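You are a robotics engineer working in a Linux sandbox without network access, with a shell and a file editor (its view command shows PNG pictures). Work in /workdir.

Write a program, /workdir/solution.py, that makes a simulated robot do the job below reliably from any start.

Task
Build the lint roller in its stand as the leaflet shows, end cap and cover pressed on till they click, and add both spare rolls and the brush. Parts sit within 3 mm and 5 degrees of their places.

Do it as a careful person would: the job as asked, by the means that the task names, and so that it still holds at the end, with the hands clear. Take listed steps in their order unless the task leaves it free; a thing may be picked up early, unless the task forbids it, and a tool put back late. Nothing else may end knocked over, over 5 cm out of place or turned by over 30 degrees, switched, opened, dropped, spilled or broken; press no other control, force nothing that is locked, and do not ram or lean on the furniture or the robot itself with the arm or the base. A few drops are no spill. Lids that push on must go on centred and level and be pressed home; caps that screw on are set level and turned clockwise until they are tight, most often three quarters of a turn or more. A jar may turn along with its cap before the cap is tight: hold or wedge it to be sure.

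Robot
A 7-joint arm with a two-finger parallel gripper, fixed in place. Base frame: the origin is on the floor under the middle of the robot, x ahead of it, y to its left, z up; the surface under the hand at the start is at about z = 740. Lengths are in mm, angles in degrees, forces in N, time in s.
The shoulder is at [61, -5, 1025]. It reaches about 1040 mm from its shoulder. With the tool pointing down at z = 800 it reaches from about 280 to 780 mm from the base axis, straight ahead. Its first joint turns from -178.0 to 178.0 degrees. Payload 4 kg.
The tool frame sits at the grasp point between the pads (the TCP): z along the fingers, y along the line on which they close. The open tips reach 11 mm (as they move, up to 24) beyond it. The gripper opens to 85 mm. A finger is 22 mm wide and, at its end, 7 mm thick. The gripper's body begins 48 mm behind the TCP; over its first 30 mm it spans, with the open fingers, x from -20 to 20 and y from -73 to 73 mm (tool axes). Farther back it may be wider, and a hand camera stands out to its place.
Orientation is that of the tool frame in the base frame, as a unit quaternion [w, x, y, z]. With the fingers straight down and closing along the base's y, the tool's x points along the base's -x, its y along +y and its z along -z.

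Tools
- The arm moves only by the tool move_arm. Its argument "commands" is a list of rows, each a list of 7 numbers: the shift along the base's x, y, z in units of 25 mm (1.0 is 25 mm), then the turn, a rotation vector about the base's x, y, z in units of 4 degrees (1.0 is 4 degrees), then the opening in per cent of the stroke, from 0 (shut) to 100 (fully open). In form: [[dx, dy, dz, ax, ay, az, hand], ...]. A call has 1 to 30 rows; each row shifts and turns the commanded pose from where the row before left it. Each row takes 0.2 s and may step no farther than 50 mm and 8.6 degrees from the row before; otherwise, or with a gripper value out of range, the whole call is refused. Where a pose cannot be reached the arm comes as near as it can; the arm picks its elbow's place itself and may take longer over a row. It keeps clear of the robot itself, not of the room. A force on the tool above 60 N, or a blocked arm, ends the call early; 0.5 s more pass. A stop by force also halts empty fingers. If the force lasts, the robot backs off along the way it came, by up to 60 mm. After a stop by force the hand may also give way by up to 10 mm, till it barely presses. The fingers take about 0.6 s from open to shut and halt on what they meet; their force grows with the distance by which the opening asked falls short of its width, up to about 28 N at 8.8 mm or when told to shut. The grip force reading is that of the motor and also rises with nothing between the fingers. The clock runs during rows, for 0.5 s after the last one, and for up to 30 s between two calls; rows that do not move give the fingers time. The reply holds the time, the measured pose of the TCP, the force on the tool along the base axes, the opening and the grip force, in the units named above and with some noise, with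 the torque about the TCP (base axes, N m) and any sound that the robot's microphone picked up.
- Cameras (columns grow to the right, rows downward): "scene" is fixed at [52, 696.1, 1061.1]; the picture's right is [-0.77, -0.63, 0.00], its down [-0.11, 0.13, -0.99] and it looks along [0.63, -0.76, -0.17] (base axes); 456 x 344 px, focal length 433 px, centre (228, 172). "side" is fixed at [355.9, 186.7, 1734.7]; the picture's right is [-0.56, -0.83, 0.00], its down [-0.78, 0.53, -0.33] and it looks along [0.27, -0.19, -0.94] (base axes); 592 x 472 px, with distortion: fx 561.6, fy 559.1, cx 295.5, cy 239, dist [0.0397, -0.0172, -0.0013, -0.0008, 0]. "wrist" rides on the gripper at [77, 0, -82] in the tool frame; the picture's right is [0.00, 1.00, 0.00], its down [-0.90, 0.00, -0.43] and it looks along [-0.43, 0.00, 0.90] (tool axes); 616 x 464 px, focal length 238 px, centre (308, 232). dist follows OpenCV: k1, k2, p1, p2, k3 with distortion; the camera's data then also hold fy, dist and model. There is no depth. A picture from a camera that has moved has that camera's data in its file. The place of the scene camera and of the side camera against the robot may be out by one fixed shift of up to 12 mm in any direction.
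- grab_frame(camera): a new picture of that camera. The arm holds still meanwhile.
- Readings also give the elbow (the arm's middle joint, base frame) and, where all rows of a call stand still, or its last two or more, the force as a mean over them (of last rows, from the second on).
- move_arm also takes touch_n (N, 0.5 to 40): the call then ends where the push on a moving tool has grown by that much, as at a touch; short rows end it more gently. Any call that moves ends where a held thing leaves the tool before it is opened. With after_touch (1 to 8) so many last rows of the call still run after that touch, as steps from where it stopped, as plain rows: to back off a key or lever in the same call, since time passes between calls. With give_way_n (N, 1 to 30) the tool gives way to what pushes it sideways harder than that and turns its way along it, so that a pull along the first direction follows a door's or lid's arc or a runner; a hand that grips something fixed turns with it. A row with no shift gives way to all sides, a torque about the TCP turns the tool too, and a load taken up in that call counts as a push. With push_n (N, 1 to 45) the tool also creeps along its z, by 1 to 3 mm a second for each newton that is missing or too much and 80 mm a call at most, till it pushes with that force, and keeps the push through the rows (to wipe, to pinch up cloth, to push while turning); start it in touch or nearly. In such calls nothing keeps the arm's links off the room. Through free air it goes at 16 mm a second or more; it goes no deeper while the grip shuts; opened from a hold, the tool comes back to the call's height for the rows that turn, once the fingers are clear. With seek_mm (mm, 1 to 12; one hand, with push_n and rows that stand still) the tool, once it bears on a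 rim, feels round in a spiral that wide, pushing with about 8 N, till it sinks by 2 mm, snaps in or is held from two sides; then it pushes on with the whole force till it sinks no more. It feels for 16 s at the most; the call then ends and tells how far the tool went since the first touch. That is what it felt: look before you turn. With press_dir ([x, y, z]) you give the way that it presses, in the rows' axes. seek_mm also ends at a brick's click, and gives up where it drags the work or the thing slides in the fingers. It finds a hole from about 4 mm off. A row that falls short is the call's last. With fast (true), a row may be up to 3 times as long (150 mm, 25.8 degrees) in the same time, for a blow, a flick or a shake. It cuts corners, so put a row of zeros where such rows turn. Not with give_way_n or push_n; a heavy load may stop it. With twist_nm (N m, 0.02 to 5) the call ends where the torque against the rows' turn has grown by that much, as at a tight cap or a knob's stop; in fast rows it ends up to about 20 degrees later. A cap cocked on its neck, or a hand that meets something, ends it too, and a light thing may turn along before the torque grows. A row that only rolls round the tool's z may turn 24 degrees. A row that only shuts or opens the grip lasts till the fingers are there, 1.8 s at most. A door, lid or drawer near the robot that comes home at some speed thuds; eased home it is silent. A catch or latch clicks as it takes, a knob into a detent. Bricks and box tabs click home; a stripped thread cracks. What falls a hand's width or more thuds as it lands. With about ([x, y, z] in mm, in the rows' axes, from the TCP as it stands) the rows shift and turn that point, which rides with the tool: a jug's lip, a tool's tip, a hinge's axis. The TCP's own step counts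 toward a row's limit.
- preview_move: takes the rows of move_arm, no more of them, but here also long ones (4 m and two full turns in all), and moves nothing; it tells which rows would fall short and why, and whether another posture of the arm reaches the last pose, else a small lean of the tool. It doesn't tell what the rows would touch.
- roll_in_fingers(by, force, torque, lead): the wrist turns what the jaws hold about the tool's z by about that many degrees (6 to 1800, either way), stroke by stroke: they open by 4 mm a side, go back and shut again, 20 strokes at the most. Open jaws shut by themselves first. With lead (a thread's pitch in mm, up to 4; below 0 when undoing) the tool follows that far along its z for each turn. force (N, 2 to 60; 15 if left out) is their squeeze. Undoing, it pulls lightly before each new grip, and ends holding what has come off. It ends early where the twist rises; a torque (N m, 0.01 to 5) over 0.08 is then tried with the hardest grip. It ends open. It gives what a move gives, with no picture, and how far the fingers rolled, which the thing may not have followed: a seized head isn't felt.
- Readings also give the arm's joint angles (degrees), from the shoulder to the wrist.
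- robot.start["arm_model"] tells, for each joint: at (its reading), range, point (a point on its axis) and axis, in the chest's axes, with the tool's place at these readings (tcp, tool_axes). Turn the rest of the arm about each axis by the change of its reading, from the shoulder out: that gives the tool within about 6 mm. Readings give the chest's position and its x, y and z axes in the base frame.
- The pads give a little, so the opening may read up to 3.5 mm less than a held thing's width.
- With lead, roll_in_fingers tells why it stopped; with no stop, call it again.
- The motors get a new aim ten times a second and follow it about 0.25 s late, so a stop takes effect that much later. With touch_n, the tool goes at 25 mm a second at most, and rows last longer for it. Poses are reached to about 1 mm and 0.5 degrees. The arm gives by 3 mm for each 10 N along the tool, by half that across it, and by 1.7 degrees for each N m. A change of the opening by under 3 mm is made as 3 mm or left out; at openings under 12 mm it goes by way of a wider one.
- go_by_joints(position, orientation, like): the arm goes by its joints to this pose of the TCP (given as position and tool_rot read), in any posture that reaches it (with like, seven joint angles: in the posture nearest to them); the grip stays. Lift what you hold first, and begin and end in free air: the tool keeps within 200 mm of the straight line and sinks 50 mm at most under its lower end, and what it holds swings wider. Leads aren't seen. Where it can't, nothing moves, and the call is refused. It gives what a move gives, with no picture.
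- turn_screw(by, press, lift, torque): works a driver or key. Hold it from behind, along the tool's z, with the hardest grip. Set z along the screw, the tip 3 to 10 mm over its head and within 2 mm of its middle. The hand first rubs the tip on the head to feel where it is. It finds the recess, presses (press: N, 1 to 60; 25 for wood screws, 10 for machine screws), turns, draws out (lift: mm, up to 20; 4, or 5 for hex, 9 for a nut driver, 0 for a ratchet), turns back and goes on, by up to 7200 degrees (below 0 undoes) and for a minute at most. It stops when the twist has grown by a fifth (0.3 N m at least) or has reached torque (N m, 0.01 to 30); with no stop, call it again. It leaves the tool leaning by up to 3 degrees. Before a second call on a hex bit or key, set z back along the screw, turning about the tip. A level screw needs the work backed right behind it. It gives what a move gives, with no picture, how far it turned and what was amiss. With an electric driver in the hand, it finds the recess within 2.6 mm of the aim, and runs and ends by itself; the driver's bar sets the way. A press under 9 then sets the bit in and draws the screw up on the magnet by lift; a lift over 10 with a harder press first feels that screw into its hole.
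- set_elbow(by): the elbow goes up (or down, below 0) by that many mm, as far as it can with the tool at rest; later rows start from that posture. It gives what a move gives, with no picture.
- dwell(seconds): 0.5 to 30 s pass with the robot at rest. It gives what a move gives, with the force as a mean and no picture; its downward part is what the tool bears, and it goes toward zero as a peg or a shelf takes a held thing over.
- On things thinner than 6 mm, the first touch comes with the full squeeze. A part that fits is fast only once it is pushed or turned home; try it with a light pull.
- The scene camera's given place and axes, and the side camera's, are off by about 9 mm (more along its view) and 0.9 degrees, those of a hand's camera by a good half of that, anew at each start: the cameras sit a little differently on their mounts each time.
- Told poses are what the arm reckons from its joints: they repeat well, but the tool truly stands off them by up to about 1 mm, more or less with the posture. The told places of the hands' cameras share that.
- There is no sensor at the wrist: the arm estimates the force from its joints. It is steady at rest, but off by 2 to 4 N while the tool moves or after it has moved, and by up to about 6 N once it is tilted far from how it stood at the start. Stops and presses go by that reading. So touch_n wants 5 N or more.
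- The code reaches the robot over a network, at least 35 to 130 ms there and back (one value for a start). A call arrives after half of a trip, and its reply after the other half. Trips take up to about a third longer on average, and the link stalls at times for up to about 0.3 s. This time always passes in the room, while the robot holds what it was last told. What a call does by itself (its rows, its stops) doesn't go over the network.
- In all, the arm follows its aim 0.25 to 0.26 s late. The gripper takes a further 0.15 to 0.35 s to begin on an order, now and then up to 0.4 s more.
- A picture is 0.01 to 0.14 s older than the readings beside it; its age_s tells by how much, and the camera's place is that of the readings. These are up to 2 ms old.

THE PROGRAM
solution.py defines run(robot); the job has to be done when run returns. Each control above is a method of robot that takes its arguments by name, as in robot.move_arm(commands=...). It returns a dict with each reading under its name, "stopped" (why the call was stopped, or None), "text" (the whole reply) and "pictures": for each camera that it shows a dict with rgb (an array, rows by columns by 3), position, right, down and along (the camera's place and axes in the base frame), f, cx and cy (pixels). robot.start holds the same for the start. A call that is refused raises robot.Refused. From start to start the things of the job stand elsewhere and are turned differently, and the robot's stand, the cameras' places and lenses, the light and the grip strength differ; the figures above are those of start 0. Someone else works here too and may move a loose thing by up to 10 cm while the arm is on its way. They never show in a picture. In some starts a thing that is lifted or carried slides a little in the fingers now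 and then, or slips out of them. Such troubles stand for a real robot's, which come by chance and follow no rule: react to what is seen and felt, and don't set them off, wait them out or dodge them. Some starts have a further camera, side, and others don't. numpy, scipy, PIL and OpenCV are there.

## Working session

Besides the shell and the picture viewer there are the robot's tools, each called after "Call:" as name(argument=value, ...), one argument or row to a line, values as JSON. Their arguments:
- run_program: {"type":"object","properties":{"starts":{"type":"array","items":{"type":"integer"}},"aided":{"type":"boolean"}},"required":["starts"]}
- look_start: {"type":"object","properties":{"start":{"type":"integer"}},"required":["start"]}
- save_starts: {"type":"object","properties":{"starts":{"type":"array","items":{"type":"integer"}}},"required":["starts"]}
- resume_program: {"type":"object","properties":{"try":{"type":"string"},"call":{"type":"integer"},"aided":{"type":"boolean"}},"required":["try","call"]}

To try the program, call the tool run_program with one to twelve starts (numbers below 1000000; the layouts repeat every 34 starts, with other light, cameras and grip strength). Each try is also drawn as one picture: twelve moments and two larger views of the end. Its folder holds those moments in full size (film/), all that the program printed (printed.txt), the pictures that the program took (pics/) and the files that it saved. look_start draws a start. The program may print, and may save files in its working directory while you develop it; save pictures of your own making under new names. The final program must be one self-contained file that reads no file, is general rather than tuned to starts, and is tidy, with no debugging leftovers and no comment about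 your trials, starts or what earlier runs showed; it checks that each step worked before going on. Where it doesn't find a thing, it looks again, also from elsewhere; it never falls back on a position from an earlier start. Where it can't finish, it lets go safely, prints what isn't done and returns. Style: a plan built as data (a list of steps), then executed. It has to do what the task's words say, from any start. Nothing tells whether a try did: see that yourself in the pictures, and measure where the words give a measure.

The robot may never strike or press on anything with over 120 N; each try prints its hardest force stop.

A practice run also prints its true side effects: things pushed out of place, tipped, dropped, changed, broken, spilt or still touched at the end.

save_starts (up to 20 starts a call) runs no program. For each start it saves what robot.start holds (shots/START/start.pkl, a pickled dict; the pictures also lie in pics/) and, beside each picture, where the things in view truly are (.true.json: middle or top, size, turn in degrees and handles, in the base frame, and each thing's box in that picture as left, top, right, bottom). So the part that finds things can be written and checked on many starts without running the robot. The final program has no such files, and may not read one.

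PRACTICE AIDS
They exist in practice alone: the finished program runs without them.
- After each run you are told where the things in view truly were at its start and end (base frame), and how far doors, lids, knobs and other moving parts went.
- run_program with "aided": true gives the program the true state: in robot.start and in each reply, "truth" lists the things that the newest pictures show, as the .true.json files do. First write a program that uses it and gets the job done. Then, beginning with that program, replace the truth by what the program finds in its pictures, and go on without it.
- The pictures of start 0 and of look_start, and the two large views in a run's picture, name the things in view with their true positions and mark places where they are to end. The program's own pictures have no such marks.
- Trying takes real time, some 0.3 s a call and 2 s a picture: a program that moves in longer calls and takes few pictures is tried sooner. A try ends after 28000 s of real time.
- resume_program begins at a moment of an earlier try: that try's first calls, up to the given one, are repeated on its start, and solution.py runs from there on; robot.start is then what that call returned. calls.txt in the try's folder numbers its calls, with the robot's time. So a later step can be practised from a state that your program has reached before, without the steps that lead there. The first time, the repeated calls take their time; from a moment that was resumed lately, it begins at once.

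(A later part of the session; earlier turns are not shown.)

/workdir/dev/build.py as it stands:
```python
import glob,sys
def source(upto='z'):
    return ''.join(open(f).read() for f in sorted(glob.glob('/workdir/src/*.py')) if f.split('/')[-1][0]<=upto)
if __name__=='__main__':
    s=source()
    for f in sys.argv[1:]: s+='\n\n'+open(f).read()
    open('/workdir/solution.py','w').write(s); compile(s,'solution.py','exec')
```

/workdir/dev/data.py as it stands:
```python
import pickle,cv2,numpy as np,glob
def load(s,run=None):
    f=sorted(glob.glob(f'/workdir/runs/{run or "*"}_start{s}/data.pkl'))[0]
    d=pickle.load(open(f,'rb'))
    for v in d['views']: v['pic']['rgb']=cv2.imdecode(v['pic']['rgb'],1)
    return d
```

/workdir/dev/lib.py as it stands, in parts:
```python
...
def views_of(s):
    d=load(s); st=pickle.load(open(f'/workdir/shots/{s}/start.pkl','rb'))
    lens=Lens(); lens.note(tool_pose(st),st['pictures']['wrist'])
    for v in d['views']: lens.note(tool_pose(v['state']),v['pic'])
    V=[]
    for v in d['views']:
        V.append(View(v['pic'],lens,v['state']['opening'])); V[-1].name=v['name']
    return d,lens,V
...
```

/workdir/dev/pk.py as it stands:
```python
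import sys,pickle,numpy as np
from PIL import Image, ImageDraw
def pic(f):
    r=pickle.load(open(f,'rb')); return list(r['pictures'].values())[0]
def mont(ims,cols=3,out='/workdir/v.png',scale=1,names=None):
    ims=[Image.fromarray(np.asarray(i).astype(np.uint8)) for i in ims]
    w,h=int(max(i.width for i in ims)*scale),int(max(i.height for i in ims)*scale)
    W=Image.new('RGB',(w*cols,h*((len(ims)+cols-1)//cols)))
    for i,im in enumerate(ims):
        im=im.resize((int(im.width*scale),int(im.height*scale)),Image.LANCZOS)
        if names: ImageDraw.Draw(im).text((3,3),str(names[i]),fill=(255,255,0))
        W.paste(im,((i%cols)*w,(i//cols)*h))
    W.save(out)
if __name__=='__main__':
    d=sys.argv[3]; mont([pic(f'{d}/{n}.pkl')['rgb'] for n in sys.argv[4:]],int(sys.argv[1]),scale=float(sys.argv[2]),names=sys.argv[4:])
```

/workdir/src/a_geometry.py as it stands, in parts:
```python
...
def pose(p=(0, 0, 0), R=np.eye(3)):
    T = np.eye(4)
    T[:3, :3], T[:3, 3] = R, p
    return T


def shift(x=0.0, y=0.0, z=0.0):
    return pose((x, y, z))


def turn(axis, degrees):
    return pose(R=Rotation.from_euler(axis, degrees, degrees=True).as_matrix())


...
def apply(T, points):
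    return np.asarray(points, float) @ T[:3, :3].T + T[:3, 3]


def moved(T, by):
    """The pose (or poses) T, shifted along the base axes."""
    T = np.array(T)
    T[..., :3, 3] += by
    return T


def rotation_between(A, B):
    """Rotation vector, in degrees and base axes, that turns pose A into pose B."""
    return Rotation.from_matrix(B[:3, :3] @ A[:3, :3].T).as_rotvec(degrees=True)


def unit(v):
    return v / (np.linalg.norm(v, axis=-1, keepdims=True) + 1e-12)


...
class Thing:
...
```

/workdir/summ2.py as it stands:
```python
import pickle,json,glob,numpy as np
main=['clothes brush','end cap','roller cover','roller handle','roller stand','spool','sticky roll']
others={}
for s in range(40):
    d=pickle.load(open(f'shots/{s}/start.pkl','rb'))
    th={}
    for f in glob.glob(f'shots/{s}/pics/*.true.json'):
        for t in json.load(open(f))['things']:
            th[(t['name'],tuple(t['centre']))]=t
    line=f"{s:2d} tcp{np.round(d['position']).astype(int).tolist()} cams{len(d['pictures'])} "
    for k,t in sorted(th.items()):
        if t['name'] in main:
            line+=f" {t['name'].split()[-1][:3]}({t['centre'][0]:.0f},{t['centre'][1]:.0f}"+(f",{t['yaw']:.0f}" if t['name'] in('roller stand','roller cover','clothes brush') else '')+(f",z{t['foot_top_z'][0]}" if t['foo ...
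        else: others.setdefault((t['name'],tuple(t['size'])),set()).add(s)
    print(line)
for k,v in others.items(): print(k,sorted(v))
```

```bash
cd /workdir && cat dev/ba.py dev/pads.py dev/kin.py dev/base.py; cat solution.py | tail -120
```

```text
from lib import *
def ba(V,lens,things,reaches=(10,8,6,4,3,2,2)):
    n=len(things)
    for it,reach in enumerate(reaches):
        Js,os,ws=[],[],[]
        for v in V:
            for i,t in enumerate(things):
                P,Tn=v.contour_of(t,things)
                if len(P)<10: continue
                o,w,g=v.misfit(P,Tn,reach); J=np.zeros((len(P),7+3*n))
                c=-twist_gain(g,P,v.eye); J[:,:3]=c[:,:3]@v.T[:3,:3]; J[:,3:6]=c[:,3:]@v.T[:3,:3]
                k=twist_gain(g,P,t.middle); J[:,6]=k[:,2]; J[:,7+3*i:10+3*i]=k[:,[0,1,5]]
                Js.append(J); os.append(o); ws.append(w)
        J,o,w=np.vstack(Js),np.concatenate(os),np.concatenate(ws)
        st=np.r_[np.full(6,.1),np.full(1+3*n,1e5 if it<3 else 1)]
        x=robust_step(J,o,w,max(reach/5,.4),st,0*st); lens.error=lens.error@twist(x[:6])
        for i,t in enumerate(things):
            m=t.middle; t.T=shift(*m)@twist([x[7+3*i],x[8+3*i],x[6],0,0,x[9+3*i]])@shift(*-m)@t.T
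        for v in V: v.mask_hand()
    return np.median(np.abs(o[w>0]))
if __name__=='__main__':
    out={}
    for s in map(int,sys.argv[1:]):
        d,lens,V=views_of(s); th=true_things(d['truth']); m0=np.array([t.middle for t in th]); t0=time.time()
        r=ba(V,lens,th); dm=np.array([t.middle for t in th])-m0
        print(s,len(th),'%.2f'%r,lens.mount[:3,3],lens.error[:3,3],Rotation.from_matrix(lens.error[:3,:3]).as_rotvec(degrees=True),dm.mean(0),dm.std(0),'%.1fs'%(time.time()-t0))
        pickle.dump((lens.error,[(t.kind,t.T) for t in th]),open(f'/workdir/dev/ba{s}.pkl','wb'))
    mont([overlay(v,th,mask=True,gamma=.7) for v in (V[2],V[3],V[7])],3)
from lib import *
import copy
ims=[]
def pad_points(p):
    hx,tip,th,c,inn=p; P=[];Tn=[];ids=[]
    for sg in (1,-1):
        y0,y1=sg*(42.5+inn),sg*(42.5+th)
        for z in np.linspace(tip-33,tip-c-1,14):
            P+=[(-hx,y0,z)];Tn+=[(0,0,1)];ids+=[0]
            P+=[(hx,y1,z)];Tn+=[(0,0,1)];ids+=[1]
        for x in np.linspace(-hx+c,hx-c,8): P+=[(x,y0,tip)];Tn+=[(1,0,0)];ids+=[2]
        a=np.radians(40)
        for y in np.linspace(.2,.8,6): P+=[(hx-c+c*np.sin(a),y0+(y1-y0)*y,tip-c+c*np.cos(a))];Tn+=[(0,1,0)];ids+=[3]
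    return np.array(P,float),np.array(Tn,float),np.array(ids)
data=[]
for s in range(12):
    d,lens,V=views_of(s); lens.error=pickle.load(open(f'ba{s}.pkl','rb'))[0]
    V=[v for v in V if v.opening>84]; v=copy.copy(V[0]); v.contrast=np.median([u.contrast for u in V],0).astype(np.float32); v.rgb=np.median([u.rgb for u in V],0).astype(np.uint8); data.append(v)
p=np.array([11,10,7.5,3,0.]); off=np.zeros((12,3))
for reach in (5,4,3,2,2,2):
    Js,os,ws=[],[],[]
    for i,v in enumerate(data):
        P,Tn,ids=pad_points(p); W=apply(v.tool,P+off[i]); o,w,g=v.misfit(W,Tn@v.tool[:3,:3].T,reach); g=g@v.tool[:3,:3]
        J=np.zeros((len(P),5+36))
        for k in range(5): q=p.copy(); q[k]+=.01; J[:,k]=((pad_points(q)[0]-P)/.01*g).sum(1)
        J[:,5+3*i:8+3*i]=g; Js.append(J); os.append(o); ws.append(w)
    st=np.r_[np.full(5,.01),np.full(36,2.)]
    x=robust_step(np.vstack(Js),np.concatenate(os),np.concatenate(ws),.5,st,np.r_[np.zeros(5),-off.ravel()]); p+=x[:5]; off+=x[5:].reshape(12,3)
print(p); print(off.T); O=np.array(os); print([(O[:,ids==k].mean().round(2),O[:,ids==k].std().round(2)) for k in range(4)])
for i in (0,4,7,8):
    v=data[i]; im=cv2.resize((255*(v.rgb/255.)**.6).astype(np.uint8),None,fx=3,fy=3,interpolation=cv2.INTER_CUBIC)
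    for u in (v.project(apply(v.tool,pad_points(p)[0]+off[i]))+.5)*3: cv2.circle(im,(int(u[0]),int(u[1])),1,(255,0,0),-1)
    ims.append(im[3*255:3*395,3*150:3*470])
mont(ims,2)
import numpy as np
def skew(v):
    v=np.asarray(v,float); K=np.zeros(v.shape[:-1]+(3,3))
    K[...,0,1],K[...,0,2],K[...,1,2]=-v[...,2],v[...,1],-v[...,0]
    return K-np.swapaxes(K,-1,-2)
class Kin:
    def __init__(s,start):
        m=start['arm_model']; C=np.array(start['chest axes'],float).T; c=np.array(start['chest position'],float)
        s.at=np.array(m['at'],float); s.lim=np.array(m['range'],float)
        s.pt=np.array(m['point'])@C.T+c; ax=np.array(m['axis'])@C.T; s.ax=ax/np.linalg.norm(ax,axis=1)[:,None]
        s.tcp=C@np.array(m['tcp'])+c; s.R0=C@np.array(m['tool_axes'],float).T
        s.K=skew(s.ax); s.K2=s.K@s.K
    def fk(s,q):
        q=np.atleast_2d(q); d=np.radians(q-s.at); n=len(q)
        R=np.broadcast_to(np.eye(3),(n,3,3)); t=np.zeros((n,3)); P=np.empty((n,7,3)); A=np.empty((n,7,3))
        for j in range(7):
            P[:,j]=R@s.pt[j]+t; A[:,j]=R@s.ax[j]
            R=R@(np.eye(3)+np.sin(d[:,j])[:,None,None]*s.K[j]+(1-np.cos(d[:,j]))[:,None,None]*s.K2[j])
            t=P[:,j]-R@s.pt[j]
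        return R@s.tcp+t,R@s.R0,P,A
    def ik(s,p,R,q0,iters=40,margin=5):
        p=np.atleast_2d(p); R=np.reshape(R,(-1,3,3)); q=np.array(np.broadcast_to(q0,(len(p),7)),float)
        for i in range(iters):
            tp,tR,P,A=s.fk(q)
            E=R@np.swapaxes(tR,1,2); w=.5*np.stack([E[:,2,1]-E[:,1,2],E[:,0,2]-E[:,2,0],E[:,1,0]-E[:,0,1]],1)
            ang=np.arccos(np.clip((np.trace(E,axis1=1,axis2=2)-1)/2,-1,1)); w=w*(ang/np.maximum(np.sin(ang),1e-6))[:,None]
            e=np.concatenate([(p-tp)/300,w],1)
            J=np.swapaxes(np.concatenate([np.cross(A,tp[:,None]-P)/300,A],2),1,2)
            dq=np.degrees((np.swapaxes(J,1,2)@np.linalg.solve(J@np.swapaxes(J,1,2)+.002*np.eye(6),e[...,None]))[...,0])
            dq*=np.minimum(1,20/np.maximum(np.abs(dq).max(1),1e-9))[:,None]
            q=np.clip(q+dq,s.lim[:,0]+margin,s.lim[:,1]-margin)
        return q,np.linalg.norm(e,axis=1)*300
import numpy as np, cv2, pickle
from scipy.spatial.transform import Rotation as Rot

def quat_R(q):
    return Rot.from_quat([q[1],q[2],q[3],q[0]]).as_matrix()
def Rz(a): return Rot.from_euler('z',a,degrees=True).as_matrix()
def Ry(a): return Rot.from_euler('y',a,degrees=True).as_matrix()
def Rx(a): return Rot.from_euler('x',a,degrees=True).as_matrix()
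DOWN=np.diag([-1.,1,-1])
class Arm:
    def __init__(s,robot):
        s.r=robot; s.upd(robot.start); s.p=s.mp.copy(); s.R=s.mR.copy(); s.hand=100.; s.log=[]
    def upd(s,r):
        s.last=r; s.mp=np.array(r['position'],float); s.mR=quat_R(r['tool_rot'])
    def rows(s,p,R,hand,step=40,ang=7):
        d=np.array(p,float)-s.p; rv=np.degrees(Rot.from_matrix(R@s.R.T).as_rotvec())
        n=max(1,int(np.ceil(max(np.linalg.norm(d)/step,np.linalg.norm(rv)/ang))))
        return [[*(d/n/25),*(rv/n/4),hand]]*n
    def go(s,p,R=None,hand=None,step=40,ang=7,**kw):
        R=s.R if R is None else R; hand=s.hand if hand is None else hand
        rows=s.rows(p,R,hand,step,ang)
        rows=[[float(v) for v in r] for r in rows]
        for i in range(0,len(rows),30):
            r=s.r.move_arm(commands=rows[i:i+30],**kw); s.upd(r)
            if r['stopped']: break
        s.hand=hand
        if r['stopped']: s.p=s.mp.copy(); s.R=s.mR.copy()
        else: s.p=np.array(p,float); s.R=R
        print('go',np.round(p,1),'->',r['position'],'rot err %.2f'%np.degrees(Rot.from_matrix(s.mR@R.T).magnitude()),'F',r['wrist_force'],'op',r['opening'],r['stopped'],list(r.get('pictures',{}).keys()))
        return r
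    def snap(s,name,cam='wrist'):
        r=s.r.grab_frame(camera=cam)
        pickle.dump(r,open(f'{name}.pkl','wb'))
        return r
CAM=np.array([77.,0,-82])
OUT=np.diag([1.,-1,-1])
def R_quat(R):
    x,y,z,w=Rot.from_matrix(R).as_quat(); return [float(w),float(x),float(y),float(z)]
def toolR(az,tilt,roll=0):
    return Rz(az)@Ry(-tilt)@OUT@Rz(roll)
def campose(target,dist,R,up=0.15):
    al=R@np.array([-0.431,0,0.902]); dn=R@np.array([-.902,0,-.431])
    v=al-up*dn; v/=np.linalg.norm(v)
    return np.array(target,float)-v*dist-R@CAM
def best_q(k,p,R):
    az=np.degrees(np.arctan2(p[1],p[0]-60))
    seeds=np.array([[az+e,30,e*1.0,80,0,60,j7] for j7 in (-120,0,120) for e in (-40,0,40)],float)
    q,err=k.ik(np.tile(p,(len(seeds),1)),np.tile(R,(len(seeds),1,1)),seeds)
    cost=err*100+np.abs(q[:,2])+np.abs(q[:,6])*.2+np.abs(q[:,4])*.2
    i=np.argmin(cost); return q[i],err[i]
def jgo(a,k,p,R):
    q,err=best_q(k,np.array(p,float),R)
    if err>1: print('unreachable',p,err); return None
    t0=a.last['clock']
    try: r=a.r.go_by_joints(position=[float(v) for v in p],orientation=R_quat(R),like=[float(v) for v in q])
    except a.r.Refused as e: print('refused',e); return None
    a.upd(r); a.p=np.array(p,float); a.R=R
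    print('jgo',np.round(p,1),'->',r['position'],'rot %.2f'%np.degrees(Rot.from_matrix(a.mR@R.T).magnitude()),np.round(q).tolist(),r['joint angles'],'dt %.1f'%(r['clock']-t0),r['stopped'])
    return r
    def __init__(s,start):
        m=start['arm_model']; C=np.array(start['chest axes'],float).T; c=np.array(start['chest position'],float)
        s.at=np.array(m['at'],float); s.lim=np.array(m['range'],float)
        s.pt=np.array(m['point'])@C.T+c; ax=np.array(m['axis'])@C.T; s.ax=ax/np.linalg.norm(ax,axis=1)[:,None]
        s.tcp=C@np.array(m['tcp'])+c; s.R0=C@np.array(m['tool_axes'],float).T
        s.K=skew(s.ax); s.K2=s.K@s.K
    def fk(s,q):
        q=np.atleast_2d(q); d=np.radians(q-s.at); n=len(q)
        R=np.broadcast_to(np.eye(3),(n,3,3)); t=np.zeros((n,3)); P=np.empty((n,7,3)); A=np.empty((n,7,3))
        for j in range(7):
            P[:,j]=R@s.pt[j]+t; A[:,j]=R@s.ax[j]
            R=R@(np.eye(3)+np.sin(d[:,j])[:,None,None]*s.K[j]+(1-np.cos(d[:,j]))[:,None,None]*s.K2[j])
            t=P[:,j]-R@s.pt[j]
        return R@s.tcp+t,R@s.R0,P,A
    def ik(s,p,R,q0,iters=40,margin=5):
        p=np.atleast_2d(p); R=np.reshape(R,(-1,3,3)); q=np.array(np.broadcast_to(q0,(len(p),7)),float)
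        for i in range(iters):
            tp,tR,P,A=s.fk(q)
            E=R@np.swapaxes(tR,1,2); w=.5*np.stack([E[:,2,1]-E[:,1,2],E[:,0,2]-E[:,2,0],E[:,1,0]-E[:,0,1]],1)
            ang=np.arccos(np.clip((np.trace(E,axis1=1,axis2=2)-1)/2,-1,1)); w=w*(ang/np.maximum(np.sin(ang),1e-6))[:,None]
            e=np.concatenate([(p-tp)/300,w],1)
            J=np.swapaxes(np.concatenate([np.cross(A,tp[:,None]-P)/300,A],2),1,2)
            dq=np.degrees((np.swapaxes(J,1,2)@np.linalg.solve(J@np.swapaxes(J,1,2)+.002*np.eye(6),e[...,None]))[...,0])
            dq*=np.minimum(1,20/np.maximum(np.abs(dq).max(1),1e-9))[:,None]
            q=np.clip(q+dq,s.lim[:,0]+margin,s.lim[:,1]-margin)
        return q,np.linalg.norm(e,axis=1)*300
import numpy as np, cv2, pickle
from scipy.spatial.transform import Rotation as Rot

def quat_R(q):
    return Rot.from_quat([q[1],q[2],q[3],q[0]]).as_matrix()
def Rz(a): return Rot.from_euler('z',a,degrees=True).as_matrix()
def Ry(a): return Rot.from_euler('y',a,degrees=True).as_matrix()
def Rx(a): return Rot.from_euler('x',a,degrees=True).as_matrix()
DOWN=np.diag([-1.,1,-1])
class Arm:
    def __init__(s,robot):
        s.r=robot; s.upd(robot.start); s.p=s.mp.copy(); s.R=s.mR.copy(); s.hand=100.; s.log=[]
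    def upd(s,r):
        s.last=r; s.mp=np.array(r['position'],float); s.mR=quat_R(r['tool_rot'])
    def rows(s,p,R,hand,step=40,ang=7):
        d=np.array(p,float)-s.p; rv=np.degrees(Rot.from_matrix(R@s.R.T).as_rotvec())
        n=max(1,int(np.ceil(max(np.linalg.norm(d)/step,np.linalg.norm(rv)/ang))))
        return [[*(d/n/25),*(rv/n/4),hand]]*n
    def go(s,p,R=None,hand=None,step=40,ang=7,**kw):
        R=s.R if R is None else R; hand=s.hand if hand is None else hand
        rows=s.rows(p,R,hand,step,ang)
        rows=[[float(v) for v in r] for r in rows]
        for i in range(0,len(rows),30):
            r=s.r.move_arm(commands=rows[i:i+30],**kw); s.upd(r)
            if r['stopped']: break
        s.hand=hand
        if r['stopped']: s.p=s.mp.copy(); s.R=s.mR.copy()
        else: s.p=np.array(p,float); s.R=R
        pass
        return r
    def snap(s,name,cam='wrist'):
        r=s.r.grab_frame(camera=cam)
        pickle.dump(r,open(f'{name}.pkl','wb'))
        return r
CAM=np.array([77.,0,-82])
OUT=np.diag([1.,-1,-1])
def R_quat(R):
    x,y,z,w=Rot.from_matrix(R).as_quat(); return [float(w),float(x),float(y),float(z)]
def toolR(az,tilt,roll=0):
    return Rz(az)@Ry(-tilt)@OUT@Rz(roll)
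def campose(target,dist,R,up=0.15):
    al=R@np.array([-0.431,0,0.902]); dn=R@np.array([-.902,0,-.431])
    v=al-up*dn; v/=np.linalg.norm(v)
    return np.array(target,float)-v*dist-R@CAM
def best_q(k,p,R):
    az=np.degrees(np.arctan2(p[1],p[0]-60))
    seeds=np.array([[az+e,30,e*1.0,80,0,60,j7] for j7 in (-120,0,120) for e in (-40,0,40)],float)
    q,err=k.ik(np.tile(p,(len(seeds),1)),np.tile(R,(len(seeds),1,1)),seeds)
    cost=err*100+np.abs(q[:,2])+np.abs(q[:,6])*.2+np.abs(q[:,4])*.2
    i=np.argmin(cost); return q[i],err[i]
def jgo(a,k,p,R):
    q,err=best_q(k,np.array(p,float),R)
    if err>1: print('unreachable',p,err); return None
    t0=a.last['clock']
    try: r=a.r.go_by_joints(position=[float(v) for v in p],orientation=R_quat(R),like=[float(v) for v in q])
    except a.r.Refused as e: print('refused',e); return None
    a.upd(r); a.p=np.array(p,float); a.R=R

    return r
def run(robot):
    a=Arm(robot); k=Kin(robot.start); data=[]; truth={}
    def note(r):
        for t in r.get('truth',[]): truth[(t['name'],tuple(np.round(np.array(t['centre'])/20)))]=t
    note(robot.start)
    def snap(name):
        r=robot.grab_frame(camera='wrist'); note(r); p=dict(r['pictures']['wrist']); p['rgb']=cv2.imencode('.png',p['rgb'])[1]
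        data.append(dict(name=name,pic=p,state={x:y for x,y in a.last.items() if x not in('truth','pictures','text')},truth=r['truth']))
    def view(name,az,r,z,tilt,roll=0,hand=None):
        R=toolR(az,tilt,roll); p=np.array([60,0,0])+Rz(az)@[r,0,z]
        if hand is not None and hand!=a.hand: a.go(a.p,hand=hand)
        if jgo(a,k,p,R): snap(name)
    a.go([a.p[0],a.p[1],1120])
    az0=np.degrees(np.arctan2(a.p[1],a.p[0]-60))
    view('over',az0,430,1250,40)
    main=[t for t in truth.values() if t['name'] in('sticky roll','spool','roller handle','end cap','roller cover','clothes brush')]
    azs=[np.degrees(np.arctan2(t['centre'][1],t['centre'][0]-60)) for t in main]; az=(max(azs)+min(azs))/2
    for i,d in enumerate((-39,-13,13,39)): view(f'in{i}',az+d,420,1050,30,hand=100 if i<2 else 0)
    for i,(d,roll) in enumerate(((32,80),(16,0),(0,0),(-16,0),(-32,-80))): view(f'out{i}',az+d,640 if roll==0 else 600,1060,20 if roll==0 else 0,roll,hand=100 if i!=2 else 50)
    def close(name,t,d,azm,tilt,roll=0,zmin=930):
        R=toolR(azm,tilt,roll); p=campose(t,d,R)
        if p[2]<zmin: p=campose(t,d+(zmin-p[2])*1.05,R)
        if np.hypot(p[0]-60,p[1])>700: return
        if best_q(k,p,R)[1]>1: return
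        if jgo(a,k,[p[0],p[1],1040],R):
            if jgo(a,k,p,R): snap(name)
            jgo(a,k,[p[0],p[1],1040],R)
    for t in list(truth.values()):
        c=np.array(t['centre']); azm=np.degrees(np.arctan2(c[1],c[0]-60)); far=np.hypot(c[0]-60,c[1])>700
        if t['name']=='roller cover':
            close('cover0',c,200,azm,40 if far else 25,zmin=950)
            close('cover1',c,200,azm,45 if far else 0,zmin=950)
        if t['name'] in('clothes brush','end cap'): close(t['name'],c,200,azm,40 if far else 15,zmin=950)
    pickle.dump(dict(views=data,truth=list(truth.values()),start={x:y for x,y in robot.start.items() if x!='pictures'}),open('data.pkl','wb'))
    print(len(data))
```

View /workdir/start0/pics/000_scene.png

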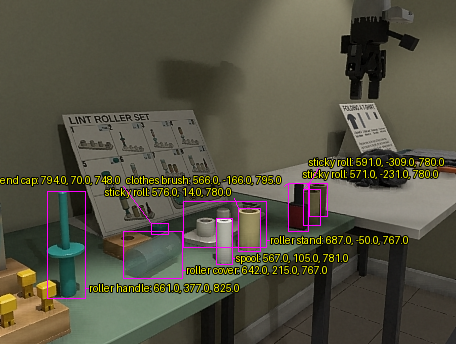

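```bash
cd /workdir && python3 summ2.py | cut -c1-220; cd dev; python3 -c "
from lib import *
d,lens,V=views_of(0)
mont([v.rgb for v in V[:9]],3,scale=.8,names=[v.name for v in V])
print(d['truth'])
print(d['start']['arm_model'])
"
```

```text
 0 tcp[424, -178, 1061] cams3  bru(566,-166,100) cap(794,70) cov(642,215,102) han(661,377) sta(687,-50,-80) spo(567,105) rol(571,-231) rol(576,14) rol(591,-309)
 1 tcp[536, -92, 1010] cams3  bru(619,-283,-165) cap(748,285) cov(576,329,29) han(693,89) sta(586,-28,-87) spo(548,171) rol(537,-308) rol(687,-56) rol(727,-203)
 2 tcp[350, 298, 1030] cams3  bru(501,-203,-71) cap(741,60) cov(751,313,-138) han(545,102) sta(645,-13,-88) spo(549,180) rol(532,-96) rol(542,5) rol(664,-231)
 3 tcp[460, -275, 998] cams3  bru(601,-238,-53) cap(626,-12) cov(738,201,162) han(651,92) sta(708,-211,-99) spo(565,31) rol(530,-126) rol(600,-150) rol(636,-398)
 4 tcp[424, -178, 1068] cams3  bru(677,-264,-104) cap(569,-260) cov(555,208,0) han(533,-126) sta(650,-60,-90) spo(600,134) rol(553,-342) rol(746,-150) rol(752,-84)
 5 tcp[466, -279, 1010] cams3  bru(585,-38,-57) cap(704,212) cov(626,129,158) han(856,306) sta(758,-36,-91) spo(667,348) rol(632,-125) rol(813,-254) rol(848,-48)
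 6 tcp[456, -59, 1044] cams3  bru(558,-178,58) cap(699,61) cov(654,341,49) han(589,74) sta(629,-51,172) spo(553,265) rol(524,-285) rol(605,-251) rol(739,-181)
 7 tcp[463, 34, 1050] cams3  bru(604,-258,-65) cap(551,120) cov(674,358,-10) han(513,38) sta(650,40,-90) spo(607,273) rol(546,-49) rol(731,-148) rol(850,-159)
 8 tcp[45, 374, 1090] cams3  bru(577,401,4) cap(471,510) cov(377,714,-76) han(234,587) sta(460,370,-43) spo(279,337) rol(409,276) rol(621,202) rol(694,235)
 9 tcp[551, 24, 989] cams3  bru(544,-84,56) cap(752,133) cov(595,330,90) han(714,358) sta(650,40,-90) spo(547,79) rol(557,0) rol(568,-168) rol(681,-253)
10 tcp[454, -298, 1039] cams3  bru(580,-123,132) cap(541,42) cov(708,277,-179) han(598,252) sta(697,-103,-87) spo(796,59) rol(566,-57) rol(577,-330) rol(796,-102)
11 tcp[528, 140, 997] cams3  bru(710,-199,-118) cap(536,201) cov(632,315,-27) han(533,-107) sta(663,8,-98) spo(519,-19) rol(541,-250) rol(679,-282) rol(829,-288)
12 tcp[488, -26, 1046] cams3  bru(538,-48,75) cap(481,89) cov(586,164,72) han(746,135) sta(630,-157,-88) spo(739,-165) rol(518,-318) rol(561,-426) rol(675,-356)
13 tcp[437, 143, 1090] cams3  bru(602,74,-86) cap(644,-8) cov(781,212,140) han(722,85) sta(765,-127,-85) spo(640,140) rol(616,-106) rol(639,-231) rol(694,-324)
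14 tcp[359, 287, 1088] cams3  bru(745,55,-99) cap(464,288) cov(534,297,95) han(606,609) sta(678,253,-113) spo(504,442) rol(514,172) rol(529,67) rol(622,9)
15 tcp[456, 59, 1046] cams3  bru(718,-31,11) cap(532,20) cov(737,119,61) han(525,292) sta(639,6,89) spo(622,198) rol(501,-186) rol(533,-54) rol(735,-236)
16 tcp[420, 224, 1077] cams3  bru(429,172,-122) cap(494,417) cov(510,87,-103) han(592,510) sta(600,140,-90) spo(513,297) rol(513,-125) rol(687,9) rol(800,-142)
17 tcp[417, 193, 1062] cams3  bru(498,-385,-128) cap(745,-143) cov(536,105,-117) han(626,238) sta(625,-108,-88) spo(541,-56) rol(518,-204) rol(600,-350) rol(730,-321)
18 tcp[457, 51, 1039] cams3  bru(309,551,161) cap(411,422) cov(402,837,6) han(246,625) sta(512,517,120) spo(373,369) rol(515,289) rol(672,288) rol(687,390)
19 tcp[491, 46, 1058] cams3  bru(733,-306,85) cap(571,148) cov(653,271,24) han(787,239) sta(627,-56,-84) spo(512,-41) rol(524,-285) rol(657,-251) rol(727,-168)
20 tcp[492, 12, 1058] cams3  bru(467,-289,106) cap(468,92) cov(521,240,-77) han(684,207) sta(614,-58,-91) spo(516,19) rol(506,-59) rol(630,-301) rol(744,-325)
21 tcp[473, -260, 984] cams3  bru(508,-249,20) cap(442,-72) cov(693,263,67) han(498,21) sta(600,-73,-86) spo(595,217) rol(488,-154) rol(697,-187) rol(756,-333)
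22 tcp[380, 257, 996] cams3  bru(648,227,43) cap(783,73) cov(603,357,-171) han(767,389) sta(700,40,-90) spo(594,-33) rol(540,-128) rol(662,-207) rol(752,-233)
23 tcp[359, -233, 1017] cams3  bru(499,-147,-14) cap(532,237) cov(562,90,-54) han(641,236) sta(621,-53,-177) spo(681,72) rol(584,-152) rol(592,-279) rol(670,-338)
24 tcp[460, 0, 1082] cams3  bru(533,96,-100) cap(505,-197) cov(752,226,45) han(519,214) sta(624,-122,-91) spo(531,-60) rol(527,-325) rol(691,-320) rol(733,-105)
25 tcp[480, -144, 1027] cams3  bru(686,127,-125) cap(460,85) cov(541,358,11) han(585,111) sta(640,-178,-79) spo(455,168) rol(459,-49) rol(521,-229) rol(554,17)
26 tcp[543, 14, 985] cams3  bru(687,-210,-51) cap(642,398) cov(734,148,135) han(529,204) sta(617,24,178) spo(512,104) rol(563,-102) rol(653,-83) rol(845,-246)
27 tcp[413, 229, 1094] cams3  bru(521,-85,39) cap(506,3) cov(496,127,46) han(656,287) sta(633,-79,-95) spo(586,324) rol(427,-226) rol(470,-308) rol(497,-211)
28 tcp[538, 91, 1000] cams3  bru(824,-37,-79) cap(654,4) cov(632,-109,-88) han(635,110) sta(735,-46,-90) spo(681,240) rol(622,-214) rol(638,-318) rol(752,-270)
29 tcp[449, 129, 1001] cams3  bru(556,-22,95) cap(564,388) cov(720,367,-130) han(578,209) sta(672,7,-91) spo(769,45) rol(555,-122) rol(577,107) rol(690,-207)
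30 tcp[446, -310, 1039] cams3  bru(733,-78,-15) cap(549,-99) cov(673,323,-1) han(552,222) sta(649,-11,-87) spo(554,70) rol(548,-263) rol(631,-309) rol(636,-225)
31 tcp[483, -16, 1037] cams3  bru(735,-78,-140) cap(543,-329) cov(524,160,-78) han(576,282) sta(640,-44,-86) spo(693,235) rol(516,35) rol(613,-253) rol(736,19)
32 tcp[455, 69, 1028] cams3  bru(661,-155,-149) cap(612,171) cov(613,280,71) han(847,341) sta(776,-52,106) spo(660,-1) rol(602,-271) rol(649,-69) rol(694,-241)
33 tcp[538, 79, 1017] cams3  bru(604,-2,-60) cap(584,-159) cov(582,301,-85) han(585,175) sta(696,-104,-91) spo(793,245) rol(515,80) rol(558,-75) rol(782,48)
34 tcp[457, 52, 1024] cams3  bru(566,-166,100) cap(794,70) cov(642,215,102) han(661,377) sta(687,-50,-80) spo(567,105) rol(571,-231) rol(576,14) rol(591,-309)
35 tcp[452, 88, 1037] cams3  bru(619,-283,-165) cap(747,285) cov(576,330,29) han(693,89) sta(586,-28,-87) spo(548,171) rol(537,-308) rol(687,-56) rol(727,-203)
36 tcp[503, -12, 994] cams3  bru(501,-203,-71) cap(741,60) cov(751,313,-138) han(545,102) sta(645,-13,-88) spo(549,180) rol(532,-96) rol(542,5) rol(664,-231)
37 tcp[339, -302, 1039] cams3  bru(600,-238,-53) cap(626,-13) cov(738,201,162) han(651,92) sta(708,-211,-99) spo(565,31) rol(530,-126) rol(600,-150) rol(635,-398)
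38 tcp[452, 86, 1053] cams3  bru(677,-264,-104) cap(569,-260) cov(555,208,0) han(533,-126) sta(650,-60,-90) spo(600,134) rol(553,-342) rol(746,-150) rol(752,-84)
39 tcp[509, -192, 1026] cams3  bru(585,-38,-57) cap(704,212) cov(626,129,158) han(856,306) sta(758,-36,-91) spo(667,348) rol(632,-125) rol(813,-254) rol(848,-48)
('handle block', (70.0, 70.0, 30.0)) [1, 7, 9, 11, 12, 15, 16, 19, 20, 22, 24, 26, 27, 28, 29, 31, 33, 34, 35, 36, 38]
('leaflet', (420.0, 193.0, 265.0)) [1, 9, 11, 20, 21, 25, 26, 36]
('peg block', (144.0, 96.0, 36.0)) [2, 17, 22, 27]
('sock peg', (20.0, 18.0, 66.0)) [2, 8, 11, 12, 13, 17, 22, 27, 28, 29, 33, 35, 38]
('airer post', (18.0, 18.0, 202.0)) [11, 12, 17, 27, 28, 33]
('post block', (70.0, 70.0, 40.0)) [11]
[{'name': 'roller stand', 'centre': [687.0, -50.0, 767.0], 'size': [270.0, 84.0, 54.0], 'yaw': -80.0, 'tilt': 0, 'foot_top_z': [740.0, 794.0]}, {'name': 'roller handle', 'centre': [661.0, 377.0, 825.0], 'size': [56.0, 56.0, 170.0], 'yaw': -159.0, 'tilt': 0, 'foot_top_z': [740.0, 910.0]}, {'name': 'spool', 'centre': [567.0, 105.0, 781.0], 'size': [30.0, 30.0, 82.0], 'yaw': 145.0, 'tilt': 0, 'foot_top_z': [740.0, 822.0]}, {'name': 'sticky roll', 'centre': [571.0, -231.0, 780.0], 'size': [46.0, 46.0, 80.0], 'yaw': -100.0, 'tilt': 0, 'foot_top_z': [740.0, 820.0]}, {'name': 'sticky roll', 'centre': [591.0, -309.0, 780.0], 'size': [46.0, 46.0, 80.0], 'yaw': 3.0, 'tilt': 0, 'foot_top_z': [740.0, 820.0]}, {'name': 'sticky roll', 'centre': [576.0, 14.0, 780.0], 'size': [46.0, 46.0, 80.0], 'yaw': -81.0, 'tilt': 0, 'foot_top_z': [740.0, 820.0]}, {'name': 'clothes brush', 'centre': [566.0, -166.0, 795.0], 'size': [20.0, 44.0, 110.0], 'yaw': 100.0, 'tilt': 0, 'foot_top_z': [740.0, 850.0]}, {'name': 'end cap', 'centre': [794.0, 70.0, 748.0], 'size': [38.0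, 38.0, 16.0], 'yaw': -30.0, 'tilt': 0, 'foot_top_z': [740.0, 756.0]}, {'name': 'roller cover', 'centre': [642.0, 215.0, 767.0], 'size': [55.0, 55.0, 106.0], 'yaw': 102.0, 'tilt': 90, 'foot_top_z': [740.0, 795.0]}, {'name': 'handle block', 'centre': [740.0, 200.0, 755.0], 'size': [70.0, 70.0, 30.0], 'yaw': -90.0, 'tilt': 0, 'foot_top_z': [740.0, 770.0]}, {'name': 'sock peg', 'centre': [577.0, 453.0, 779.0], 'size': [20.0, 18.0, 66.0], 'yaw': -90.0, 'tilt': 0, 'foot_top_z': [746.0, 812.0]}, {'name': 'sock peg', 'centre': [577.0, 505.0, 779.0], 'size': [20.0, 18.0, 66.0], 'yaw': -90.0, 'tilt': 0, 'foot_top_z': [746.0, 812.0]}, {'name': 'sock peg', 'centre': [633.0, 453.0, 779.0], 'size': [20.0, 18.0, 66.0], 'yaw': -90.0, 'tilt': 0, 'foot_top_z': [746.0, 812.0]}, {'name': 'sock peg', 'centre': [633.0, 505.0, 779.0], 'size': [20.0, 18.0, 66.0], 'yaw': -90.0, 'tilt': 0, 'foot_top_z': [746.0, 812.0]}, {'name': 'sock peg', 'centre': [577.0, 557.0, 779.0], 'size': [20.0, 18.0, 66.0], 'yaw': -90.0, 'tilt': 0, 'foot_top_z': [746.0, 812.0]}, {'name': 'peg block', 'centre': [605.0, 505.0, 758.0], 'size': [144.0, 96.0, 36.0], 'yaw': -90.0, 'tilt': 0, 'foot_top_z': [740.0, 776.0]}, {'name': 'airer post', 'centre': [750.0, 445.0, 847.0], 'size': [18.0, 18.0, 202.0], 'yaw': -90.0, 'tilt': 0, 'foot_top_z': [746.0, 948.0]}, {'name': 'post block', 'centre': [750.0, 445.0, 760.0], 'size': [70.0, 70.0, 40.0], 'yaw': -90.0, 'tilt': 0, 'foot_top_z': [740.0, 780.0]}, {'name': 'leaflet', 'centre': [937.0, -24.0, 873.0], 'size': [420.0, 193.0, 265.0], 'yaw': -91.0, 'tilt': 0, 'foot_top_z': [740.0, 1005.0]}]
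{'at': [11.57, 16.67, 50.97, 89.49, -13.15, 80.07, -139.57], 'range': [[-175.0, 175.0], [-126.0, 126.0], [-175.0, 175.0], [2.0, 145.0], [-175.0, 175.0], [-117.0, 117.0], [-175.0, 175.0]], 'point': [[60.0, 0.0, -128.4], [61.1, -5.3, 0.0], [121.5, 0.6, 201.5], [184.4, 17.6, 401.7], [344.4, -110.8, 364.4], [423.9, -178.4, 346.2], [424.3, -178.2, 178.7]], 'axis': [[0.0, 0.0, 1.0], [-0.2006, 0.9797, 0.0], [-0.281, -0.0575, -0.958], [0.6028, 0.7662, -0.2228], [-0.7493, 0.6395, 0.172], [0.6494, 0.7605, 0.0014], [-0.0012, -0.0007, 1.0]], 'slides': [False, False, False, False, False, False, False], 'tcp': [424.4, -178.1, 36.7], 'tool_axes': [[-1.0, 0.0012, -0.0012], [0.0012, 1.0, 0.0007], [0.0012, 0.0007, -1.0]]}
```

View /workdir/v.png

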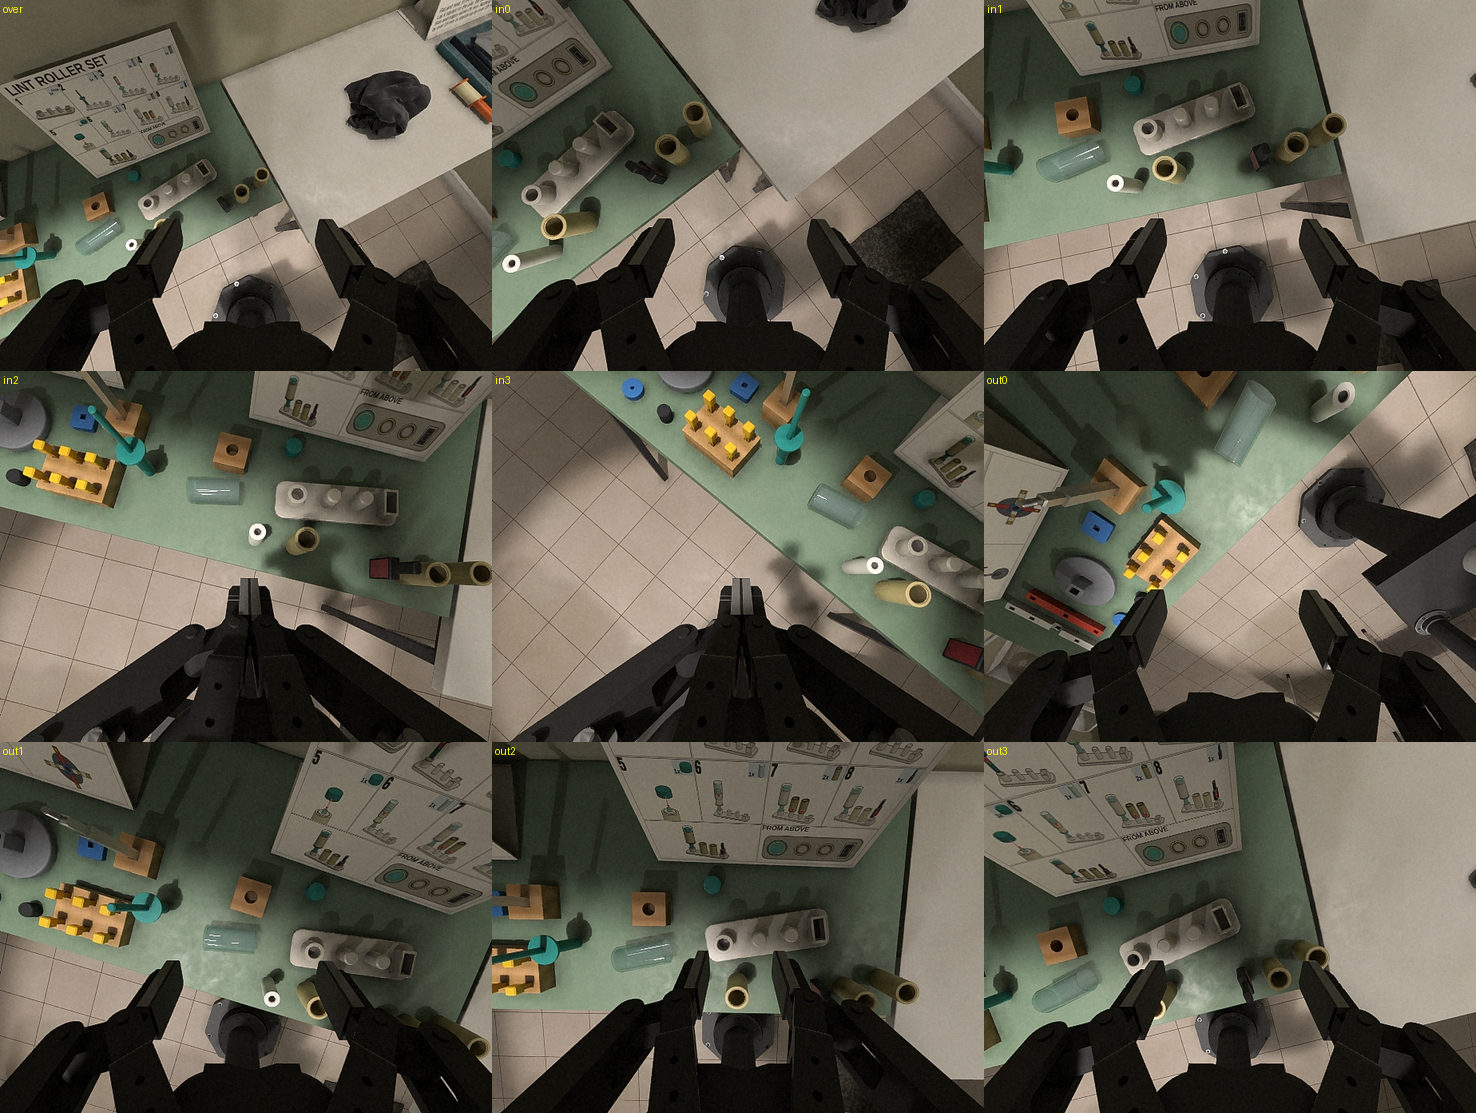

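```bash
cd /workdir && cat > src/c_arm.py <<'EOF'


# ---------------------------------------------------------------- the arm

class Chain:
    """The arm's kinematics, for many postures at once."""

    def __init__(self, start):
        model = start['arm_model']
        chest = pose(start['chest position'], np.transpose(start['chest axes']))
        self.at, self.limits = np.array(model['at'], float), np.array(model['range'], float) + [4, -4]
        self.points, self.axes = apply(chest, model['point']), unit(model['axis'] @ chest[:3, :3].T)
        self.tool = chest @ pose(model['tcp'], np.transpose(model['tool_axes']))
        self.cross = np.cross(np.eye(3), self.axes[:, None])
        self.shoulder = self.points[1]

    def forward(self, q):
        """Tool poses, and a point and the axis of each joint."""
        angle = np.radians(q - self.at)[..., None, None]
        turns = np.eye(3) + np.sin(angle) * self.cross + (1 - np.cos(angle)) * (self.cross @ self.cross)
        T = np.tile(np.eye(4), (len(q), 1, 1))
        R, t = T[:, :3, :3], T[:, :3, 3]
        points, axes = np.empty((2, len(q), 7, 3))
        for j in range(7):
            points[:, j], axes[:, j] = R @ self.points[j] + t, R @ self.axes[j]
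            R[:] = R @ turns[:, j]
            t[:] = points[:, j] - R @ self.points[j]
        return T @ self.tool, points, axes

    def solve(self, goals, q, rounds=25):
        """Postures near q that reach the goals, and by how many mm they fall short."""
        q = np.array(np.broadcast_to(q, (len(goals), 7)))
        for _ in range(rounds):
            T, points, axes = self.forward(q)
            turned = Rotation.from_matrix(goals[:, :3, :3] @ T[:, :3, :3].transpose(0, 2, 1)).as_rotvec()
            error = np.c_[(goals[:, :3, 3] - T[:, :3, 3]) / 300, turned]
            J = np.concatenate([np.cross(axes, T[:, None, :3, 3] - points) / 300, axes], 2)
            step = np.degrees(J @ np.linalg.solve(J.transpose(0, 2, 1) @ J + 1e-3 * np.eye(6), error[..., None]))[..., 0]
            q = np.clip(q + step / np.maximum(np.abs(step).max(1, keepdims=True) / 25, 1), *self.limits.T)
        return q, np.linalg.norm(error, axis=1) * 300
EOF
cat > dev/exp0.py <<'EOF'
import pickle
np.set_printoptions(precision=1,suppress=True,linewidth=170)
OUT=pose(R=np.diag([1.,-1,-1]))
def tool_pose(st):
    q=st['tool_rot']; return pose(st['position'],Rotation.from_quat([*q[1:],q[0]]).as_matrix())
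class X:
    def __init__(s,robot,start):
        s.r=robot; s.st=pickle.load(open(f'/workdir/shots/{start}/start.pkl','rb')); s.k=Chain(s.st); s.upd(robot.start); s.aim=s.T.copy(); s.hand=100. if s.last['grip_force']<3 else 0
        e,th=pickle.load(open(f'/workdir/dev/ba{start}.pkl','rb')); s.err=e; s.things=[Thing(*t) for t in th]; s.n=0
    def get(s,kind,i=0): return [t for t in s.things if t.kind==kind][i]
    def upd(s,r): s.last=r; s.T=tool_pose(r)
    def say(s,tag):
        r=s.last; ex={k:v for k,v in r.items() if k not in('position','tool_rot','wrist_force','moment','opening','grip_force','joint angles','elbow','clock','text','stopped','pictures','truth','chest position','chest axes')}
        extra=[l for l in r['text'].split('\n') if not any(l.startswith(k) for k in ('position','tool_rot','wrist_force','moment','opening','grip_force','joint angles','elbow','clock','chest'))]
        print(tag,'p',s.T[:3,3],'d',s.T[:3,3]-s.aim[:3,3],rotation_between(s.aim,s.T),'F',r['wrist_force'],'M',r['moment'],'op',r['opening'],r['grip_force'],r['stopped'] or '',ex or '',extra or '')
    def go(s,G,hand=None,step=30,tag='go',**kw):
        s.hand=s.hand if hand is None else hand
        d=G[:3,3]-s.aim[:3,3]; rv=rotation_between(s.aim,G); n=max(1,int(np.ceil(max(np.linalg.norm(d)/step,np.linalg.norm(rv)/6))))
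        rows=[[float(v) for v in (*(d/n/25),*(rv/n/4),s.hand)]]*n
        for i in range(0,n,30):
            s.upd(s.r.move_arm(commands=rows[i:i+30],**kw))
            if s.last['stopped']: break
        s.aim=G.copy(); s.say(tag)
        if s.last['stopped']: s.aim=s.T.copy()
    def by(s,x=0,y=0,z=0,**kw): s.go(moved(s.aim,[x,y,z]),**kw)
    def grip(s,w): s.go(s.aim,hand=w/.85,tag='grip')
    def jgo(s,G):
        az=np.degrees(np.arctan2(G[1,3],G[0,3]-60))
        seeds=np.array([[az+e,30,e*1.0,80,0,j6,j7] for j7 in (-120,0,120) for e in (-40,0,40) for j6 in (60,-40)],float)
        q,err=s.k.solve(np.tile(G,(len(seeds),1,1)),seeds,40)
        i=np.argmin(err*100+np.abs(q[:,2])+np.abs(q[:,6])*.2+np.abs(q[:,4])*.2)
        x,y,z,w=Rotation.from_matrix(G[:3,:3]).as_quat()
        s.upd(s.r.go_by_joints(position=G[:3,3].tolist(),orientation=[w,x,y,z],like=q[i].tolist())); s.aim=G.copy(); s.say('jgo'); print('    q',q[i],err[i].round(1))
    def snap(s,name):
        r=s.r.grab_frame(camera='wrist'); r['state']=s.last; pickle.dump(r,open(f'{name}.pkl','wb'))
def G(p,tilt=0,az=None):
    az=np.degrees(np.arctan2(p[1],p[0]-60)) if az is None else az
    return shift(*p)@turn('z',az)@turn('y',-tilt)@OUT
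EOF
cat > dev/e1.py <<'EOF'
def run(robot):
    a=X(robot,0); st=a.get('stand'); sock=apply(st.T,[-95,0,0]); print(sock)
    h=a.get('handle'); p=h.T[:3,3]
    a.by(z=60); a.jgo(G(p+[0,0,300])); a.grip(40); a.go(G(p+[0,0,140])); a.snap('h0'); a.grip(0); a.snap('h1'); a.by(z=120); a.snap('h2')
    a.jgo(G(sock+[0,0,260])); a.go(G(sock+[0,0,140+50])); a.snap('h3')
    a.go(G(sock+[0,0,140+30]),step=2,touch_n=6); a.go(G(sock+[0,0,130]),step=2,touch_n=6); a.snap('h4')
    a.by(); a.by(z=1); a.by(z=1);a.by(z=-2); a.by(z=-2); a.by(z=-2); a.by(z=3); a.grip(40); a.snap('h5'); a.by(z=100); a.snap('h6')
    h=a.get('spool'); p=h.T[:3,3]
    a.jgo(G(p+[0,0,300])); a.grip(55); a.go(G(p+[0,0,66])); a.snap('s0'); a.grip(0); a.snap('s1'); a.by(z=230); a.snap('s2')
    a.jgo(G(sock+[0,0,290])); a.go(G(sock+[0,0,66+190])); a.snap('s3')
    a.go(G(sock+[0,0,66+160]),step=2,touch_n=6); a.snap('s4'); a.go(G(sock+[0,0,66+70]),step=4,touch_n=6); a.snap('s5'); a.grip(55); a.by(z=100); a.snap('s6')
EOF
python3 dev/build.py dev/exp0.py dev/e1.py
```

```text
(no output)
```

Call:
run_program(
  starts=[0],
  aided=true,
)

```text
start 0: the program crashed; ended at 1 s after 2 calls; force stops 0; side effects: none; picture: runs/007_start0/film.png
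truly, at the start (base frame, mm): roller stand middle [687.0, -50.0, 767.0], turned -80.0 degrees; roller handle middle [661.0, 377.0, 825.0], turned -159.0 degrees; spool middle [567.0, 105.0, 781.0], turned 145.0 degrees; sticky roll middle [571.0, -231.0, 780.0], turned -100.0 degrees; sticky roll middle [591.0, -309.0, 780.0], turned 3.0 degrees; sticky roll middle [576.0, 14.0, 780.0], turned -81.0 degrees; clothes brush middle [566.0, -166.0, 795.0], turned 100.0 degrees; end cap middle [794.0, 70.0, 748.0], turned -30.0 degrees; roller cover middle [642.0, 215.0, 767.0], turned 102.0 degrees
truly, at the end (base frame, mm): roller stand middle [687.0, -50.0, 767.0], turned -80.0 degrees; roller handle middle [661.0, 377.0, 825.0], turned -159.0 degrees; spool middle [567.0, 105.0, 781.0], turned 145.0 degrees; sticky roll middle [571.0, -231.0, 780.0], turned -100.0 degrees; sticky roll middle [591.0, -309.0, 780.0], turned 3.0 degrees; sticky roll middle [576.0, 14.0, 780.0], turned -81.0 degrees; clothes brush middle [566.0, -166.0, 795.0], turned 100.0 degrees; end cap middle [794.0, 70.0, 748.0], turned -30.0 degrees; roller cover middle [642.0, 215.0, 767.0], turned 102.0 degrees
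[671.6  42.6 741.1]
go p [ 424.7 -177.8 1121.6] d [0.3 0.2 0.3] [ 0.  -0.1  0. ] F [-1.8, -0.2, 0.6] M [0.1, -0.21, 0.0] op 85.1 0.1  {"joints allow a turn about the tool's z of": [70.0, -330.0]} ["joints allow a turn about the tool's z of: [70.0, -330.0]"]
Traceback (most recent call last):
  File "solution.py", line 463, in run
    a.by(z=60); a.jgo(G(p+[0,0,300])); a.grip(40); a.go(G(p+[0,0,140])); a.snap('h0'); a.grip(0); a.snap('h1'); a.by(z=120); a.snap('h2')
                ~~~~~^^^^^^^^^^^^^^^^
  File "solution.py", line 452, in jgo
    s.upd(s.r.go_by_joints(position=G[:3,3].tolist(),orientation=[w,x,y,z],like=q[i].tolist())); s.aim=G.copy(); s.say('jgo'); print('    q',q[i],err[i].round(1))
          ~~~~~~~~~~~~~~~~^^^^^^^^^^^^^^^^^^^^^^^^^^^^^^^^^^^^^^^^^^^^^^^^^^^^^^^^^^^^^^^^^^^^
Refused: it found no way there; nothing moved
```

```bash
cd /workdir && sed -i "s/def G(p,tilt=0/def G(p,tilt=25/; s/'chest position','chest axes')}/'chest position','chest axes') and not k.startswith('joints')}/; s/'clock','chest'))/'clock','chest','joints'))/" dev/exp0.py && python3 dev/build.py dev/exp0.py dev/e1.py
```

```text
(no output)
```

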